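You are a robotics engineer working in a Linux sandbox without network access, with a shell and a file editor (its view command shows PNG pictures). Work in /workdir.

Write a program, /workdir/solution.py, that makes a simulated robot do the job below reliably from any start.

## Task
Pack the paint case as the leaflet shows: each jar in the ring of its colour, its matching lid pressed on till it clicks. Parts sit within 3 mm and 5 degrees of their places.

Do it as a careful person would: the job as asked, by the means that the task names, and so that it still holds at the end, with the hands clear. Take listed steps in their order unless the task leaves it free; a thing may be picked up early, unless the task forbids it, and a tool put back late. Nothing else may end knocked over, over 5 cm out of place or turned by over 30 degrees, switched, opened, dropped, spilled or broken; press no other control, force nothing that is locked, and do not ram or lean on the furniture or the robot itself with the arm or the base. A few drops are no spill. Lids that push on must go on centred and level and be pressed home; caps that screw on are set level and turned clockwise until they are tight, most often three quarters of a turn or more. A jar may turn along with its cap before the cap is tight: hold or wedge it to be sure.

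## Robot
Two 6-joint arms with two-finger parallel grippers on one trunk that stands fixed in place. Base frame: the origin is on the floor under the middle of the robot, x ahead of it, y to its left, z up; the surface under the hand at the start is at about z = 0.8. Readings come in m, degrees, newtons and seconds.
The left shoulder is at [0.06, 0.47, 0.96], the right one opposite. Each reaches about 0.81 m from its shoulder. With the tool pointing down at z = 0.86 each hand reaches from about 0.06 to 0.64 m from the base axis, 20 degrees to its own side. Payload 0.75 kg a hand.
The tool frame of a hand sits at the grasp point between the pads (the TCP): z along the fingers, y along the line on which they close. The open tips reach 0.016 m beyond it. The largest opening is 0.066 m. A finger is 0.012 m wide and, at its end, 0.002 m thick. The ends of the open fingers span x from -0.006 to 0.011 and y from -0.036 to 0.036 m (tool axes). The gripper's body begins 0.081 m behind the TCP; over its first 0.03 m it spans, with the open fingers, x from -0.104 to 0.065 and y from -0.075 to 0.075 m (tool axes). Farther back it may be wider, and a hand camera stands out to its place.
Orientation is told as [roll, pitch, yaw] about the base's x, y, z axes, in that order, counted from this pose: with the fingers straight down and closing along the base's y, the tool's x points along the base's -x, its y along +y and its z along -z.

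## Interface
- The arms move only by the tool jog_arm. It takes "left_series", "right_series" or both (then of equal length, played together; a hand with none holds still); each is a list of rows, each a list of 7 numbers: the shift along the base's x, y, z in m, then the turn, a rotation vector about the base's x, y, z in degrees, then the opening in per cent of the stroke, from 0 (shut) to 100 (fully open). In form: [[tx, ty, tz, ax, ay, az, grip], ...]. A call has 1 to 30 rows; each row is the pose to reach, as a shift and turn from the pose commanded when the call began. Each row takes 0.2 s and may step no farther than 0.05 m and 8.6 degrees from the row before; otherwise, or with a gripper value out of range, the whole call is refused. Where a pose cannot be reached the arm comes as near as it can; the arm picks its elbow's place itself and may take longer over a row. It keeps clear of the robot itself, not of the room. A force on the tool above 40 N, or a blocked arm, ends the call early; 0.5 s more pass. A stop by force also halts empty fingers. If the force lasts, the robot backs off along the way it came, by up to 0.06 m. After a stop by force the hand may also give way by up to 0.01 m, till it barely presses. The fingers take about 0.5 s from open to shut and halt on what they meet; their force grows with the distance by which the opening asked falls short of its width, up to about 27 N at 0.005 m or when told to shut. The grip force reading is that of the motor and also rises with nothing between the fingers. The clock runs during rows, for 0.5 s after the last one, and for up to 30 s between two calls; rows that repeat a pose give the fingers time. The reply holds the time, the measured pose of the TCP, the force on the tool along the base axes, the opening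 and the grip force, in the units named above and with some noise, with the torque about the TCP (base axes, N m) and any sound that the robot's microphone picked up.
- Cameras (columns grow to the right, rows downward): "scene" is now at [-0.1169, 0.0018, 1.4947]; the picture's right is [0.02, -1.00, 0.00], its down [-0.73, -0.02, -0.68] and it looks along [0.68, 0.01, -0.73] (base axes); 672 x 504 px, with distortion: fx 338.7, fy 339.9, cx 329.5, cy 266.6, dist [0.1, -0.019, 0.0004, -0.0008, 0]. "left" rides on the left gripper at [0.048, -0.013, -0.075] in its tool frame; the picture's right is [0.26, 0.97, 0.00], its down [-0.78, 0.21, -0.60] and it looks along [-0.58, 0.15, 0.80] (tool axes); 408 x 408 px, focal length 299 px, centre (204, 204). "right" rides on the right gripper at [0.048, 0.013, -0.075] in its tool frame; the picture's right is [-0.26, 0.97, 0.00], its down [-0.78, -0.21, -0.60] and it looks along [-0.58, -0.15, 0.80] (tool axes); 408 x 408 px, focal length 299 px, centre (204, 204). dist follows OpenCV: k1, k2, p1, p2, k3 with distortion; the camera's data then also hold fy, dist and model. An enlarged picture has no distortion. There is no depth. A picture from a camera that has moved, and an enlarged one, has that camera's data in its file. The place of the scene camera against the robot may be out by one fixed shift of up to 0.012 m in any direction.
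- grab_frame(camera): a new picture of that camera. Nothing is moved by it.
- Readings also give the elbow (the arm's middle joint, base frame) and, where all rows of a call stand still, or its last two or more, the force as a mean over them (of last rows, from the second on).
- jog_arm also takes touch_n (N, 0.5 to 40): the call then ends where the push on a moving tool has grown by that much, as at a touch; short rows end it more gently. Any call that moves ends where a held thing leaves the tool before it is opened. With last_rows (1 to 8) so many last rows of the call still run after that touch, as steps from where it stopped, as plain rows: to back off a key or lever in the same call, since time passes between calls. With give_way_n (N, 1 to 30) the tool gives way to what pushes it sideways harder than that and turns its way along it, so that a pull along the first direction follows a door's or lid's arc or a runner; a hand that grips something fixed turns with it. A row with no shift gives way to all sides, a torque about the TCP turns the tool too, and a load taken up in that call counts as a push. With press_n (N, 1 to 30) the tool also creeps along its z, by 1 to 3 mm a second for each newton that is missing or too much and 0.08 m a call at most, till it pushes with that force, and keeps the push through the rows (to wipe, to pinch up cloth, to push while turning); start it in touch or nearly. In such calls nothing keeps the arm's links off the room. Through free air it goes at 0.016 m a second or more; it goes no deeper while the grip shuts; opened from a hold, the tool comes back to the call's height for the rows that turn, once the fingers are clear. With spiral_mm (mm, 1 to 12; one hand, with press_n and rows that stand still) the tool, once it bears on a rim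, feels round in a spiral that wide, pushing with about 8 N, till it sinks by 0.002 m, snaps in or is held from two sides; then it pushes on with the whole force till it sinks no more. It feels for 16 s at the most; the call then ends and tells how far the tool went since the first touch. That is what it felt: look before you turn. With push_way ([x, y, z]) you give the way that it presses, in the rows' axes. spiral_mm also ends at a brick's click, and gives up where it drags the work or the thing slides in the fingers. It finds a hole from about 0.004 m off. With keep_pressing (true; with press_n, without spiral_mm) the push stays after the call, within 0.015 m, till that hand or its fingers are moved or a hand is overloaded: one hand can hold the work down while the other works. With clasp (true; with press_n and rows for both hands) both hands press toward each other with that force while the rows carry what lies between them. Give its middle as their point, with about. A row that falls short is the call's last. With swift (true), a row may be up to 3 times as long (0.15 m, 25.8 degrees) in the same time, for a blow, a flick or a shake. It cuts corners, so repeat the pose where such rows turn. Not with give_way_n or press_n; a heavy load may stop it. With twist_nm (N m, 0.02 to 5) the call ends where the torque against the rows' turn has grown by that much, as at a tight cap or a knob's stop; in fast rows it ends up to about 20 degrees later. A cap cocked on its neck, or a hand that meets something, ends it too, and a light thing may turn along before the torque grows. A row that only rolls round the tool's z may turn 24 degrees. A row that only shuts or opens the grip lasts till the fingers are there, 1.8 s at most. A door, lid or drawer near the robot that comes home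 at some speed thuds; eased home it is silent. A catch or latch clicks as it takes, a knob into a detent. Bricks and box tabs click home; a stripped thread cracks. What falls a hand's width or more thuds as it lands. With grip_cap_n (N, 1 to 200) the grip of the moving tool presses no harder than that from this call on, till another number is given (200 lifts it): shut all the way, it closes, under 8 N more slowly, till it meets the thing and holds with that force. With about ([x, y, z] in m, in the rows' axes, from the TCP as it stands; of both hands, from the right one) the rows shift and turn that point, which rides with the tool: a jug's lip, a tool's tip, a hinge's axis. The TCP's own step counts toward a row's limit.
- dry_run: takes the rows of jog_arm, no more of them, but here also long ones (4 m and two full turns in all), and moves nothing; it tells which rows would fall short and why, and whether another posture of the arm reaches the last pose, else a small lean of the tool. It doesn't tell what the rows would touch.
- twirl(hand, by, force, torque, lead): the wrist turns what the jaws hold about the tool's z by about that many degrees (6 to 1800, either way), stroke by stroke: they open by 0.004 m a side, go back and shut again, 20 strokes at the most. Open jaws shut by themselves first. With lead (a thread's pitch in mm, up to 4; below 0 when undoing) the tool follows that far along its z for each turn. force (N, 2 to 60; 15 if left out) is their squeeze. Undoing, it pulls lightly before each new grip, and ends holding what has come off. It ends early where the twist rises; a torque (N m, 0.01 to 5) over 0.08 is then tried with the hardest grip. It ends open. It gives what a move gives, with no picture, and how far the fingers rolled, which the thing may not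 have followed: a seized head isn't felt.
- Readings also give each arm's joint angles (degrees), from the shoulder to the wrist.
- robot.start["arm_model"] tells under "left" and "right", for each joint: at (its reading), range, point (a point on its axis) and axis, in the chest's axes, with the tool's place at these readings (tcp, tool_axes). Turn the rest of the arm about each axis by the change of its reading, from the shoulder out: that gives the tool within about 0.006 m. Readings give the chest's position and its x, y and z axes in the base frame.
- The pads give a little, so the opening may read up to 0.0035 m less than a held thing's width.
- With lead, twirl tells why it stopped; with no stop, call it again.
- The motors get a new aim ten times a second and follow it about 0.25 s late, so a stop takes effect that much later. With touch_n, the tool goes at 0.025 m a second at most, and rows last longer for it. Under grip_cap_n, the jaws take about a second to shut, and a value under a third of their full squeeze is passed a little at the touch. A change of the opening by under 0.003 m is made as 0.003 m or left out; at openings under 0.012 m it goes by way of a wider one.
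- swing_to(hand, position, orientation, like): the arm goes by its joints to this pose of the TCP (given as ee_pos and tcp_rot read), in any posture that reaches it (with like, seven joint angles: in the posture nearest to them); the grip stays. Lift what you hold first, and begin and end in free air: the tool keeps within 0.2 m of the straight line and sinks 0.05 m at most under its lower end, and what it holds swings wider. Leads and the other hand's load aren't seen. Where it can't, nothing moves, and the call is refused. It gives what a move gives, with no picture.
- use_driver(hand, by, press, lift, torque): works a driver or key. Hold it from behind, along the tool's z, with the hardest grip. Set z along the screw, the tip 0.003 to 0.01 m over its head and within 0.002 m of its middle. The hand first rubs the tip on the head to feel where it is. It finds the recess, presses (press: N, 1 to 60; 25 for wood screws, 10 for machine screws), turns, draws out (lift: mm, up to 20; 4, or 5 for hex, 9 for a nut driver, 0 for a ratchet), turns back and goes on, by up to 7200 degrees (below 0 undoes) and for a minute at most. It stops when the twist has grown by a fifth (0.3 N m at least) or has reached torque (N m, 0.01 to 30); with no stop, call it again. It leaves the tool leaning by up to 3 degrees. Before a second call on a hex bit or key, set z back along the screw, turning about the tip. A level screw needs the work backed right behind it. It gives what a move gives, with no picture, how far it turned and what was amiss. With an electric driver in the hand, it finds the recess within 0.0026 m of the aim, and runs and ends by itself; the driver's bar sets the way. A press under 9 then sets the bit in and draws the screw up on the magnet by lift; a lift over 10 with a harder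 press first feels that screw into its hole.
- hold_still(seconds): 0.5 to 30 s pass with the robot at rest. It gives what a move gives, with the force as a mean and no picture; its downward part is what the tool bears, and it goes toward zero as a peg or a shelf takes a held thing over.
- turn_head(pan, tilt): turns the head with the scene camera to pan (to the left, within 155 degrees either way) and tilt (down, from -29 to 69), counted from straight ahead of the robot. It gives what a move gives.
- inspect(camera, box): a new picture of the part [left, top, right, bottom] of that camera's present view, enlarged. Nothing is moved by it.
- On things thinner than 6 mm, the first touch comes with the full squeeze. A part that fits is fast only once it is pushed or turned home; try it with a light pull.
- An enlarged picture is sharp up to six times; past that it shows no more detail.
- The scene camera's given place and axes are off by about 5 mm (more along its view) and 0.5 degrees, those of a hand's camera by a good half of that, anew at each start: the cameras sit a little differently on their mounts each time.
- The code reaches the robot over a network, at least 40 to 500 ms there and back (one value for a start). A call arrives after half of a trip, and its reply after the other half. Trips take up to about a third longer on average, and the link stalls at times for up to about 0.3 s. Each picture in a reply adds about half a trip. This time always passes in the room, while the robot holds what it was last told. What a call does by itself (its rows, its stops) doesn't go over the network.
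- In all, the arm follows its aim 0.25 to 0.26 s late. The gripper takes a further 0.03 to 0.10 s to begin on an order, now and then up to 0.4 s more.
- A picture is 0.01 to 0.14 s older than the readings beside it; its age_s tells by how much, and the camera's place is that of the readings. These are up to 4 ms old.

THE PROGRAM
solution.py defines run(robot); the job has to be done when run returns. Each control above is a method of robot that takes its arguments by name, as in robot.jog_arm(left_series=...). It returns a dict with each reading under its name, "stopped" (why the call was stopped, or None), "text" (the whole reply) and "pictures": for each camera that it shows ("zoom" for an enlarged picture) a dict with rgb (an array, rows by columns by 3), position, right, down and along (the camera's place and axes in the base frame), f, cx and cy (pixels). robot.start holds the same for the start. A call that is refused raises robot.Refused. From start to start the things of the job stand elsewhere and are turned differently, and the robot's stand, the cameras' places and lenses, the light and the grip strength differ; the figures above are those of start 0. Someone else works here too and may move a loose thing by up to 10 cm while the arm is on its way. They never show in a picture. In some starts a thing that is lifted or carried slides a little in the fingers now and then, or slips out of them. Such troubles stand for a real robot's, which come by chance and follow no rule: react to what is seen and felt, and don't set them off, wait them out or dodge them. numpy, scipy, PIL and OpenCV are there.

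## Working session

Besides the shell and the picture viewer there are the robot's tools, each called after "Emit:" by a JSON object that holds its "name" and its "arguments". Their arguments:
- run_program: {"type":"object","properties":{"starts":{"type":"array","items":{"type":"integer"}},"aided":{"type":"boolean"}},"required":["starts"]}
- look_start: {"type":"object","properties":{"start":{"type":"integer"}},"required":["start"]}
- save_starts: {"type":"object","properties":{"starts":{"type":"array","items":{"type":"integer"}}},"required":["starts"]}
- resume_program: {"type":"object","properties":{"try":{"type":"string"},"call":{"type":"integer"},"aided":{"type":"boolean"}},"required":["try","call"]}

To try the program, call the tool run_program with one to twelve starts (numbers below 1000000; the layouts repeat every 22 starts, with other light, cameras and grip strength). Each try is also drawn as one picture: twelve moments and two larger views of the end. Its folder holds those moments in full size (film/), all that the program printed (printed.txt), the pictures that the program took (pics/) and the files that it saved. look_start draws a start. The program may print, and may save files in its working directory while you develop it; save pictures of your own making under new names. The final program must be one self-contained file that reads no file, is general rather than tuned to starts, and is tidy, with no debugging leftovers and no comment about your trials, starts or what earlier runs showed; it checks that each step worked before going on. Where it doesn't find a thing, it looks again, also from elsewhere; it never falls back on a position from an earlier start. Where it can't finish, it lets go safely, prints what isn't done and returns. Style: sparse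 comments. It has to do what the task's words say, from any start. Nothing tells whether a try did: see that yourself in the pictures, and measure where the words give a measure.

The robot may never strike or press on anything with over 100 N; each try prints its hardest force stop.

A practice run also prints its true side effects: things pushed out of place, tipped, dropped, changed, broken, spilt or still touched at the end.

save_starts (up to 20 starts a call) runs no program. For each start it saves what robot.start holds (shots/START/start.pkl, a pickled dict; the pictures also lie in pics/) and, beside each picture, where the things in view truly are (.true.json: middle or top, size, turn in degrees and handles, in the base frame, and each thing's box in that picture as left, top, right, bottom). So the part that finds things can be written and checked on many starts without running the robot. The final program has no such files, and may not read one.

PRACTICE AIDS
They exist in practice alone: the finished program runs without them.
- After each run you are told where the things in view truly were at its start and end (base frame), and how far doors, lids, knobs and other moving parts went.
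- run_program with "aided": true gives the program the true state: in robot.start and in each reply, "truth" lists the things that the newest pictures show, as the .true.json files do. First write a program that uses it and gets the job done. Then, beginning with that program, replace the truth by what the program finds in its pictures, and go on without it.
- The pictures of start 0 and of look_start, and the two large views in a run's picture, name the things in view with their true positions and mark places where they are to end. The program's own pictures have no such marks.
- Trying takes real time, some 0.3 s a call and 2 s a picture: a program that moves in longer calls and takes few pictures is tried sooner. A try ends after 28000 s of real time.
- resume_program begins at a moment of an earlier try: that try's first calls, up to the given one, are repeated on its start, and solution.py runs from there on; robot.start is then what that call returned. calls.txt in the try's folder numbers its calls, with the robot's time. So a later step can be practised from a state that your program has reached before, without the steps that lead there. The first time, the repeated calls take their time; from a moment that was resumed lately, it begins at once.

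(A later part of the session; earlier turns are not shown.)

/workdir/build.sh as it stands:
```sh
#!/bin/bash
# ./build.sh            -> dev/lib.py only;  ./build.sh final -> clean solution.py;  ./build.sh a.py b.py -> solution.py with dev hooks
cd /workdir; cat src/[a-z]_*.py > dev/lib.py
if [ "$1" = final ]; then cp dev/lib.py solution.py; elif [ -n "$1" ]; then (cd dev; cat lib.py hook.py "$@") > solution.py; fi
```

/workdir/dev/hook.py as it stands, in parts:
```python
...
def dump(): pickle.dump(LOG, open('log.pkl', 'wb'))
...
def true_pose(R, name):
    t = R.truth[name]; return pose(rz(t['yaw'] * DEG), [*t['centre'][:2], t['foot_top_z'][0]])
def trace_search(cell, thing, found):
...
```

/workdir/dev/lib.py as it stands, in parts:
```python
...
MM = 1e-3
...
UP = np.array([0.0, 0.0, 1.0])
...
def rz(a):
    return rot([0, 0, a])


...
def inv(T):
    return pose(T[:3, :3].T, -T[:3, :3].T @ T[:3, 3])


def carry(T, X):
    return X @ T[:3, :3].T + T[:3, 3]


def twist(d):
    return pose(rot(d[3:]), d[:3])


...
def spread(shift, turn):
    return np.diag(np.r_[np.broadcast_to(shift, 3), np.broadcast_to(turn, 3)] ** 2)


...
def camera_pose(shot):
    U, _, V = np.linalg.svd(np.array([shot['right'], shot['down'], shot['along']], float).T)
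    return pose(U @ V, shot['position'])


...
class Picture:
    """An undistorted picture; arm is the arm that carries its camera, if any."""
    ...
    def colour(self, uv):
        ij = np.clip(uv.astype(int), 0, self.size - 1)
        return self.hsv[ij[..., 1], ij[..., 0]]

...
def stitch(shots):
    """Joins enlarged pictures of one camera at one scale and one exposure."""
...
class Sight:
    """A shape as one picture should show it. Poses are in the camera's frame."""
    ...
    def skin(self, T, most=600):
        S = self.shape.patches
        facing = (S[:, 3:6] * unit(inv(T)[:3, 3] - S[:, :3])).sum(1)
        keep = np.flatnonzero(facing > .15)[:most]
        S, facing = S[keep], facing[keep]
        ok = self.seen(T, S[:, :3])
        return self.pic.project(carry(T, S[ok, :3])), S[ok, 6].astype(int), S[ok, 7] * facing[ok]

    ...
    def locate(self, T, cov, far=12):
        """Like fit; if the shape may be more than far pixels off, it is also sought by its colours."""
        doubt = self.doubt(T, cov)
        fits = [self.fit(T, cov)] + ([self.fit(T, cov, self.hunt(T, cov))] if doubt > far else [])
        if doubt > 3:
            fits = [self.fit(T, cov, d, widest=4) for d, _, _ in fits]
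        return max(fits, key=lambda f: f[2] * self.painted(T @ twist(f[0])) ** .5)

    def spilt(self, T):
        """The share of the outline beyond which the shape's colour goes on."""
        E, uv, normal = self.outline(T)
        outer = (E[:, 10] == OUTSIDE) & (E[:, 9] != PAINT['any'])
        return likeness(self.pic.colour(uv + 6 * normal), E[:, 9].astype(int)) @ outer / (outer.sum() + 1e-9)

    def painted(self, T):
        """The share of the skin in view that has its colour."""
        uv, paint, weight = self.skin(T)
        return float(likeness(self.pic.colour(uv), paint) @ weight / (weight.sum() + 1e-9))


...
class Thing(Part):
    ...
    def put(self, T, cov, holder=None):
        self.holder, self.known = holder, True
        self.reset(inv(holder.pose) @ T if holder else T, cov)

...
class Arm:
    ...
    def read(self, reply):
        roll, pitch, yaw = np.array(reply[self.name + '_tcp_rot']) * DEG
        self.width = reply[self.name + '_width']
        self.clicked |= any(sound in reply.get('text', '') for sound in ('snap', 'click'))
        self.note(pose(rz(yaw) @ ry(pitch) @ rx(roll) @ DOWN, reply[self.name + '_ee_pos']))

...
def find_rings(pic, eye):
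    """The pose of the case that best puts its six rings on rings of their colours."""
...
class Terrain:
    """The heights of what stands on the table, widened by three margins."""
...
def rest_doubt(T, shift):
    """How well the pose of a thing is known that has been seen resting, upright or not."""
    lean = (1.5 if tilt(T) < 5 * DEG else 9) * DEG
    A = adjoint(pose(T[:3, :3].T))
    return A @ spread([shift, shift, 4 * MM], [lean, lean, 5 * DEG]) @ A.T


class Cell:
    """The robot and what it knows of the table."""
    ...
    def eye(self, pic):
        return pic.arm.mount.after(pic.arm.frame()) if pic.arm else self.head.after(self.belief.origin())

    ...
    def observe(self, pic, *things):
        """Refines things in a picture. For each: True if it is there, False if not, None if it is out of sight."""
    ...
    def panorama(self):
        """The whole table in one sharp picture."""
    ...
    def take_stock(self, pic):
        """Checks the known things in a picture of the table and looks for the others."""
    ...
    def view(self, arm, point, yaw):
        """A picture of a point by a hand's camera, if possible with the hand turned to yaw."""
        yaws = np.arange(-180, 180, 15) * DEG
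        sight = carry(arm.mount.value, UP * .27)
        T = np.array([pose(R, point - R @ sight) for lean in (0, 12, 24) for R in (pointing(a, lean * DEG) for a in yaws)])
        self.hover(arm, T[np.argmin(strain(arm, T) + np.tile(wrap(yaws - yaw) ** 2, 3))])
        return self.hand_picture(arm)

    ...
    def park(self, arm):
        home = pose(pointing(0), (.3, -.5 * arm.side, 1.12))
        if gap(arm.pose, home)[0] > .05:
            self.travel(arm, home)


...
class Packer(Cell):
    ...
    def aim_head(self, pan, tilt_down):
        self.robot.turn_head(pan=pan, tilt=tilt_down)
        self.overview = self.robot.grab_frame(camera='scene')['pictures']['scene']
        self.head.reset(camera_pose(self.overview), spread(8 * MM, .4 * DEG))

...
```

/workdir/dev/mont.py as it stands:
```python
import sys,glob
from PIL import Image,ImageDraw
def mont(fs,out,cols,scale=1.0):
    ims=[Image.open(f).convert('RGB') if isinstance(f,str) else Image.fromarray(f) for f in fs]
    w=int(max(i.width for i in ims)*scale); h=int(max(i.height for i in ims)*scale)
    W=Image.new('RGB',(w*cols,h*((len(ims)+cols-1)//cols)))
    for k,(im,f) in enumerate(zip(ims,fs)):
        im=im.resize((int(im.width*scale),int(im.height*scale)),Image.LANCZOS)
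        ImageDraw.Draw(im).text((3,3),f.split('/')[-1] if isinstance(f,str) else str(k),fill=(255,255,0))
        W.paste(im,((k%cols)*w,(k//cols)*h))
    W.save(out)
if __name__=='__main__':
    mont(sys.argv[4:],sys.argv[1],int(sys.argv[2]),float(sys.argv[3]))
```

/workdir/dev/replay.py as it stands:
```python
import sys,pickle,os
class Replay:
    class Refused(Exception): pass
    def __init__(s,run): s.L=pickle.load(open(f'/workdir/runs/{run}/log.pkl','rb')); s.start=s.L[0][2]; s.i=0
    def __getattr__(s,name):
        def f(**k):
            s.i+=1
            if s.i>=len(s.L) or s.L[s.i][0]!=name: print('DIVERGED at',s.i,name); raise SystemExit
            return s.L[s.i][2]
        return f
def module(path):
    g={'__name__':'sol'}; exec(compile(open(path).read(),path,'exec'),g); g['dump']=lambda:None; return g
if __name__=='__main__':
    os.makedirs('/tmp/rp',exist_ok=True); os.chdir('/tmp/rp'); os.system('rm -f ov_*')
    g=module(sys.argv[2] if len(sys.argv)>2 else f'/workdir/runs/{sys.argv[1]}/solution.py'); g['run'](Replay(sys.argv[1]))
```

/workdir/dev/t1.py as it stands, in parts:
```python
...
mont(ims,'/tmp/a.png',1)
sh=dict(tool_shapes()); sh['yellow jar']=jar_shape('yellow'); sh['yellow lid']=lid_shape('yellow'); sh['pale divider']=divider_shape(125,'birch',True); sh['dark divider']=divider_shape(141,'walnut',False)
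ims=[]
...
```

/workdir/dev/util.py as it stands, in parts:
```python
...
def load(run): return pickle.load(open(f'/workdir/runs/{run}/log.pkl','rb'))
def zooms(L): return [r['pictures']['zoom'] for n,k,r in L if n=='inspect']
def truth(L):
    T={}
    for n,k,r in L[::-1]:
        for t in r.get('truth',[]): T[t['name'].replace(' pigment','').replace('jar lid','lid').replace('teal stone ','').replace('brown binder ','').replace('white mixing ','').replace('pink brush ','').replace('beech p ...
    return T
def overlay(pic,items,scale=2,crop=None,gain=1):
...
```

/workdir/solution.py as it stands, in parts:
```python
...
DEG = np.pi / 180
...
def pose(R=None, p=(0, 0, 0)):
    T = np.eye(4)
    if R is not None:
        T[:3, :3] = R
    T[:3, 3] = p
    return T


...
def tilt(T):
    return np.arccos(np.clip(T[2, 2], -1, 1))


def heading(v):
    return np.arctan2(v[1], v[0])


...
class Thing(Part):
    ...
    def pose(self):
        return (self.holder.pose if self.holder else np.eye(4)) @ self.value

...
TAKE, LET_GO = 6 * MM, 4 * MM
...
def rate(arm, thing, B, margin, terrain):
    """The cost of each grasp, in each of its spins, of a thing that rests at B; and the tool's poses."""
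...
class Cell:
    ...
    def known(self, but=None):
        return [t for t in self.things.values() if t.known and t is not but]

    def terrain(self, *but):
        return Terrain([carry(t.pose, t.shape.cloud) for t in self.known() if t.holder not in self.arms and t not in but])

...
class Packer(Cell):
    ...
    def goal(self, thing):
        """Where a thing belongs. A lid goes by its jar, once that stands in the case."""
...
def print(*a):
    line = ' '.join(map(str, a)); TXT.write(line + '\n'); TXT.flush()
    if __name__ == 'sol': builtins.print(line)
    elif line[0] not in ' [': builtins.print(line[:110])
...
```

```bash
cd /workdir/dev && cat util.py | head -30; cat > at.py <<'E'
"""replay a run with its own program up to call N and give the packer:  g,P=at(run,N)"""
import sys,os,pickle
from replay import Replay,module
class Stop(BaseException): pass
def at(run,n,src=None,quiet=True,save=0):
    os.makedirs('/tmp/rp',exist_ok=True); os.chdir('/tmp/rp')
    g=module(src or f'/workdir/runs/{run}/solution.py'); g['SAVE'][0]=save
    if quiet: g['print']=lambda *a:None
    R=Replay(run); box={}
    class Cut(Replay):
        def __init__(s): s.__dict__.update(R.__dict__)
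        def __getattr__(s,name):
            f=Replay.__getattr__(s,name)
            def h(**k):
                if s.i>=n: raise Stop
                return f(**k)
            return h
    init=g['Packer'].__init__
    def new(s,robot): box['P']=s; init(s,robot)
    g['Packer'].__init__=new
    try: g['run'](Cut())
    except Stop: pass
    return g,box['P']
E
cat > t11.py <<'E'
from at import *
import numpy as np,cv2
g,P=at('019_start4',22); globals().update({k:v for k,v in g.items() if k[0]!='_' and k!='print'})
for t in P.known(): print(t.name,t.pose[:3,3]*1e3,round(tilt(t.pose)/DEG),round(heading(t.pose[:,0])/DEG))
th=P.things['pale divider']; ter=P.terrain(th)
for arm in P.arms:
    print(arm.name,rate(arm,th,th.pose,TAKE,ter)[0].min(1)[:6],rate(arm,th,P.goal(th),LET_GO,ter)[0].min(1)[:6])
cv2.imwrite('/tmp/a.jpg',(P.map.rgb[...,::-1]*255).clip(0,255)); print(P.map.rgb.shape)
E
python3 t11.py
```

```text
import sys,pickle; sys.path.insert(0,'/workdir/dev')
from lib import *
from mont import mont
np.set_printoptions(precision=2,suppress=True,linewidth=170)
def load(run): return pickle.load(open(f'/workdir/runs/{run}/log.pkl','rb'))
def zooms(L): return [r['pictures']['zoom'] for n,k,r in L if n=='inspect']
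def truth(L):
    T={}
    for n,k,r in L[::-1]:
        for t in r.get('truth',[]): T[t['name'].replace(' pigment','').replace('jar lid','lid').replace('teal stone ','').replace('brown binder ','').replace('white mixing ','').replace('pink brush ','').replace('beech paint ','')]=t
    return T
def overlay(pic,items,scale=2,crop=None,gain=1):
    im=cv2.resize((np.clip(pic.rgb*gain,0,1)*255).astype('u1'),None,fx=scale,fy=scale,interpolation=cv2.INTER_CUBIC); A=[]
    for sight,T in items:
        E,uv,n=sight.outline(T,3000); A.append(uv)
        for u in uv: cv2.circle(im,tuple(((u*scale-.5)*16).astype(int)),12,(0,255,255),-1,cv2.LINE_AA,4)
    if crop is not None and len(np.vstack(A)):
        A=np.vstack(A); lo=np.maximum((A.min(0)-crop)*scale,0).astype(int); hi=((A.max(0)+crop)*scale).astype(int); im=im[lo[1]:hi[1],lo[0]:hi[0]]
    return im
case [524.34 -86.01 800.06] 0 -90
mill [ 533.25 -602.21  804.75] 1 -90
rack [782.28 311.53 803.82] 0 -90
muller [ 464.73 -416.09  801.92] 1 0
bottle [ 497.33 -313.99  806.42] 1 0
soap [ 535.02 -398.42  808.04] 3 32
cup [ 409.48 -527.6   800.59] 0 0
dark divider [ 636.6  -367.22  799.74] 1 90
pale divider [ 664.32 -311.91  801.57] 2 88
red jar [621.79 401.93 802.53] 1 0
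green jar [642.45 185.04 803.84] 0 0
blue jar [550.11 403.23 803.53] 1 0
white jar [546.4  330.38 805.09] 1 0
black jar [646.53 321.54 803.78] 1 0
red lid [546.67 186.72 800.34] 0 0
green lid [548.39 259.32 800.67] 0 0
blue lid [446.75 195.68 800.1 ] 1 0
white lid [440.46 399.32 808.26] 24 -61
black lid [479.18 333.78 800.98] 2 0
left [1001.52 1001.55 1001.55 1001.64 1001.63 1001.78] [1001.51 1001.54 1001.54 1001.63 1001.63 1001.77]
right [1001.56 1001.59 1001.58 1001.68 1001.67 1001.83] [0.03 0.07 0.13 1.21 0.52 1.82]
(830, 2513, 3)[ WARN:0@42.240] global loadsave.cpp:1063 imwrite_ Unsupported depth image for selected encoder is fallbacked to CV_8U.
```

```bash
cd /workdir/dev && python3 -c "
import cv2
a=cv2.imread('/tmp/a.jpg'); b=a[100:600,350:1150]; c=a[100:600,1450:2250]
import numpy as np; cv2.imwrite('/tmp/b.jpg',np.hstack([b,c]))"
```

```text
(no output)
```

View /tmp/b.jpg

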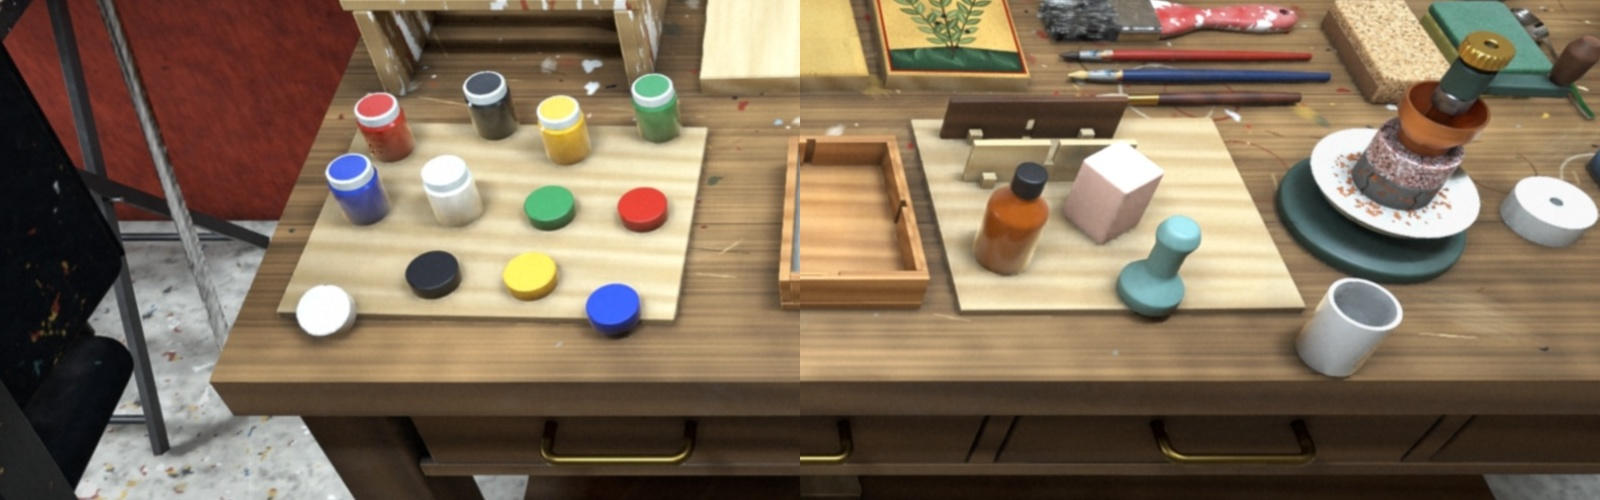

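```bash
cd /workdir/dev && cat > td.py <<'E'
"""offline detector test: td.py RUN...   (uses the first panorama of a run; caches it)"""
import sys,time,lib,os
from util import *
class Fake:
    def __init__(s,L): s.start=L[0][2]
def ts(cell,thing,found): thing.found=sorted([(round(float(m),2),round(tilt(B)/DEG),tuple((B[:2,3]*1e3).round().astype(int).tolist())) for m,B in found],reverse=True)
lib.trace=lambda *a:None; lib.trace_search=ts
def head(run):
    f=f'/workdir/dev/pan/{run}.pkl'
    if not os.path.exists(f):
        os.makedirs('/workdir/dev/pan',exist_ok=True); L=load(run); k=[i for i,l in enumerate(L) if l[0]=='inspect'][7]; pickle.dump(L[:k+1],open(f,'wb'))
    return pickle.load(open(f,'rb'))
def setup(run):
    L=head(run); TR=truth(L); cell=Cell(Fake(L)); Z=zooms(L)
    for n,k,r in L[:4]:
        for a in cell.arms:
            if n!='grab_frame': a.read(r)
    cell.overview=L[4][2]['pictures']['scene']; cell.head.value=camera_pose(cell.overview); pic=Picture(stitch(Z[:8]))
    return cell,pic,TR
def test(run,verbose=0):
    cell,pic,TR=setup(run); t=time.time(); cell.take_stock(pic)
    off=cell.case.pose[:3,3]-[*TR['case']['centre'][:2],.8]; out=[]
    for n,th in cell.things.items():
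        if n=='case': continue
        f=getattr(th,'found',[]); other=[x for x in f if np.hypot(*(np.array(x[2])-f[0][2]))>25][:1]
        if not th.known: out.append(f'MISSING {n} {f[:3]}'); continue
        bad=th.grips and bool(f[0][0]<.5 or (other and other[0][0]>f[0][0]-.12)); s=''
        if n in TR:
            e=(carry(th.pose,th.shape.middle)-off-TR[n]['centre'])*1e3; s=f'{e.round()} tilt {tilt(th.pose)/DEG:.0f}/{TR[n]["tilt"]}'
            if np.linalg.norm(e)>16 or abs(tilt(th.pose)/DEG-TR[n]['tilt'])>6: bad=True; s='WRONG '+s
        if bad or verbose: out.append(f'{n} {s} {f[0]} {other}')
    print(run+f' {time.time()-t:.0f}s',*out,sep='\n   ',flush=True)
    im=overlay(pic,[(Sight(pic,t.shape,UP),inv(cell.head.value)@t.pose) for t in cell.known()],1,20); cv2.imwrite(f'/tmp/d_{run.split("start")[1]}.jpg',im[...,::-1])
    return cell,pic
if __name__=='__main__':
    for r in sys.argv[1:]: test(r if '_' in r else '009_start'+r)
E
cat > t12.py <<'E'
from td import *
for run in sys.argv[1:]:
    cell,pic,TR=setup(run)
    cell.case.put(find_rings(pic, cell.eye(pic)[0]), spread([8 * MM, 8 * MM, .3 * MM], [.001, .001, .03])); cell.observe(pic,cell.case)
    off=cell.case.pose[:3,3]-[*TR['case']['centre'][:2],.8]; print(run)
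    for n in ('yellow jar','yellow lid','cup','pale divider','muller','bottle','soap','white lid'):
        t=TR[n]; th=cell.things[n]
        if t['tilt']>3: continue
        B=pose(rz(t['yaw']*DEG),np.r_[t['centre'][:2],t['foot_top_z'][0]]+off); T=inv(cell.eye(pic)[0])@B; s=Sight(pic,th.shape,cell.eye(pic)[0][2,:3])
        d,_,share=s.locate(T,rest_doubt(B,2*MM)); T=T@twist(d); uv,p,w=s.skin(T); main=p==np.bincount(p).argmax()
        print(f'  {n:13s} share {share:.2f} paint {s.painted(T):.2f} spilt {s.spilt(T):.2f}',np.percentile(pic.colour(uv[main]),[10,50,90],axis=0).T.ravel())
E
python3 t12.py 019_start4 019_start0 019_start1 019_start7
```

```text
019_start4
  yellow jar    share 0.60 paint 0.44 spilt 0.00 [38.59 41.55 55.57  0.42  0.56  0.71  0.62  0.77  1.  ]
  yellow lid    share 0.63 paint 0.13 spilt 0.00 [38.92 56.19 57.55  0.52  0.58  0.7   0.59  0.99  1.  ]
  cup           share 0.97 paint 0.98 spilt 0.31 [ 32.17  48.37 198.53   0.02   0.05   0.28   0.44   0.58   0.73]
  pale divider  share 0.44 paint 0.54 spilt 0.31 [ 29.9   39.41 209.22   0.     0.32   0.39   0.39   0.62   1.03]
  muller        share 0.90 paint 0.95 spilt 0.04 [120.1  173.21 184.41   0.15   0.26   0.3    0.33   0.58   0.81]
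  bottle        share 0.62 paint 0.65 spilt 0.00 [23.55 25.73 35.26  0.38  0.59  0.82  0.46  0.56  0.72]
  soap          share 0.75 paint 0.66 spilt 0.00 [ 17.19  20.76 127.27   0.     0.25   0.3    0.55   0.69   1.03]
019_start0
  yellow jar    share 0.76 paint 0.83 spilt 0.00 [32.56 35.62 40.93  0.63  0.75  0.84  0.52  0.65  0.97]
  yellow lid    share 0.94 paint 0.96 spilt 0.00 [33.51 41.5  43.83  0.71  0.78  0.86  0.46  0.87  0.93]
  cup           share 0.76 paint 0.34 spilt 0.31 [31.33 32.76 34.21  0.34  0.43  0.5   0.54  0.64  0.74]
  pale divider  share 0.72 paint 0.58 spilt 0.69 [31.13 32.77 37.44  0.18  0.52  0.58  0.42  0.57  0.97]
  bottle        share 0.80 paint 0.87 spilt 0.00 [21.92 23.97 30.16  0.59  0.75  0.87  0.35  0.5   0.66]
  soap          share 0.74 paint 0.52 spilt 0.05 [22.31 23.26 35.57  0.19  0.47  0.51  0.47  0.62  0.96]
019_start1
  yellow jar    share 0.80 paint 0.89 spilt 0.00 [34.08 36.82 42.11  0.56  0.72  0.8   0.39  0.51  0.78]
  yellow lid    share 0.91 paint 0.92 spilt 0.00 [34.81 45.93 46.8   0.62  0.7   0.79  0.4   0.72  0.73]
  cup           share 0.82 paint 0.70 spilt 0.26 [30.49 33.39 35.84  0.2   0.34  0.42  0.4   0.5   0.64]
  pale divider  share 0.83 paint 0.92 spilt 0.87 [32.53 34.34 39.22  0.3   0.48  0.52  0.38  0.46  0.76]
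  bottle        share 0.72 paint 0.82 spilt 0.01 [22.2  25.08 31.81  0.51  0.69  0.83  0.31  0.42  0.54]
  soap          share 0.74 paint 0.64 spilt 0.01 [20.57 23.31 29.63  0.1   0.38  0.51  0.22  0.49  0.8 ]
  white lid     share 0.77 paint 0.89 spilt 0.00 [  5.14  35.2  355.74   0.02   0.03   0.31   0.39   0.72   0.73]
019_start7
  yellow jar    share 0.76 paint 0.82 spilt 0.00 [33.31 37.4  41.92  0.6   0.73  0.82  0.46  0.58  0.84]
  yellow lid    share 0.95 paint 0.96 spilt 0.00 [34.94 44.31 45.5   0.66  0.74  0.8   0.48  0.86  0.87]
  cup           share 0.81 paint 0.66 spilt 0.20 [29.05 31.58 35.49  0.21  0.35  0.51  0.42  0.52  0.69]
  pale divider  share 0.83 paint 0.79 spilt 0.88 [30.78 34.64 43.19  0.3   0.51  0.55  0.26  0.51  0.83]
  bottle        share 0.74 paint 0.73 spilt 0.00 [22.93 26.71 33.95  0.51  0.65  0.85  0.44  0.51  0.63]
  soap          share 0.67 paint 0.52 spilt 0.02 [20.46 22.16 41.26  0.09  0.37  0.4   0.52  0.59  0.9 ]
```

```bash
cd /workdir/dev && cat > t13.py <<'E'
from td import *
cell,pic=test(sys.argv[1])
for n in sys.argv[2:]: print(n,cell.things[n].found)
E
python3 t13.py 019_start4 "pale divider" "dark divider" & python3 t13.py 019_start0 cup muller mill; wait; python3 -c "
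import cv2,numpy as np
a=cv2.imread('/tmp/d_0.jpg'); print(a.shape); h,w=a.shape[:2]; cv2.imwrite('/tmp/b.jpg',a[h-450:,w-900:])"
```

```text
019_start4 47s
   pale divider WRONG [87. 51. -6.] tilt 2/0 (0.59, 1, (665, -311)) [(0.5, 1, (576, -363))]
   MISSING yellow jar [(0.41, 0, (616, 256)), (0.4, 0, (619, 257)), (0.36, 1, (622, 259))]
   white jar [ 2.  1. -3.] tilt 1/0 (0.55, 1, (547, 330)) [(0.49, 1, (645, 320))]
   MISSING yellow lid [(0.24, 1, (476, 260)), (0.22, 92, (471, 258)), (0.22, 92, (470, 257))]
pale divider [(0.59, 1, (665, -311)), (0.5, 1, (576, -363)), (0.47, 0, (581, -365)), (0.46, 1, (585, -367)), (0.28, 0, (582, -333)), (0.13, 1, (602, -417)), (-0.15, 1, (521, -115))]
dark divider [(0.63, 1, (637, -367)), (0.63, 1, (637, -367)), (0.62, 1, (632, -364)), (0.62, 1, (632, -365)), (0.44, 1, (360, -736)), (0.36, 1, (359, -333)), (0.36, 1, (359, -385))]
019_start0 48s
   MISSING mill []
   muller [-2. -1.  2.] tilt 17/18 (0.46, 17, (502, -449)) [(0.15, 53, (452, 314))]
   MISSING cup [(0.38, 0, (440, -407)), (0.24, 91, (452, -558)), (0.24, 50, (481, -446))]
cup [(0.38, 0, (440, -407)), (0.24, 91, (452, -558)), (0.24, 50, (481, -446)), (0.2, 16, (457, -419)), (0.2, 16, (457, -419)), (0.19, 94, (466, -425)), (-0.15, 1, (451, -10))]
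muller [(0.46, 17, (502, -449)), (0.45, 17, (500, -448)), (0.24, 94, (514, -447)), (0.22, 47, (492, -448)), (0.22, 46, (494, -448)), (0.15, 53, (452, 314)), (0.14, 54, (453, 315))]
mill []
(604, 1687, 3)
```

View /tmp/b.jpg

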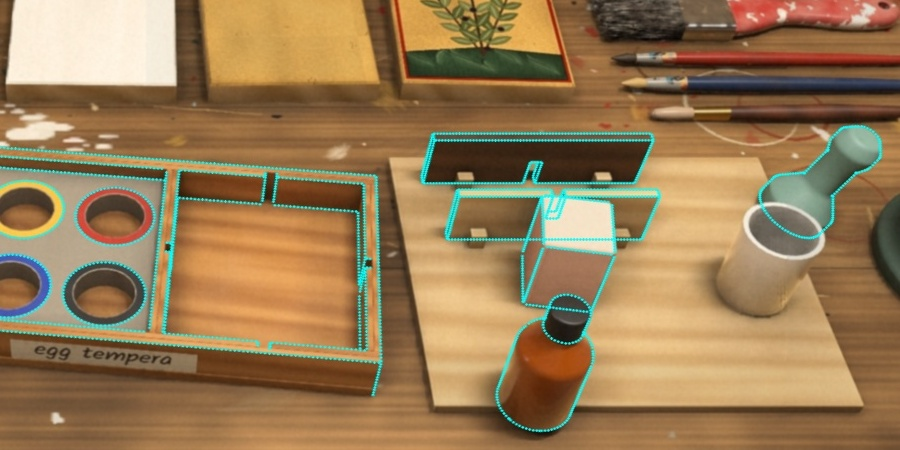

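```bash
cd /workdir && cat > dev/survey.py <<'E'
def _run(R):
    P = Packer(R)
    for arm in P.arms: P.park(arm)
    P.aim_head(0, 50); P.panorama()
    C = true_pose(R, 'case')
    P.terrain = lambda *a: Terrain([np.c_[np.mgrid[.2:.7:.004, -.7:.7:.004].reshape(2, -1).T, np.full(43750, .9)]])
    for arm in P.arms:
        for u, yaw in ((-40 + 20 * arm.side, 15), (270 * arm.side, 20), (400 * arm.side, 20)):
            P.view(arm, carry(C, np.array([u - 50 * (u < -100), 0, 20]) * MM), arm.side * yaw * DEG)
        P.park(arm)
E
python3 -c "
import numpy as np; print(np.mgrid[.2:.7:.004, -.7:.7:.004].reshape(2, -1).shape)"; ./build.sh survey.py
```

```text
(2, 43750)
```

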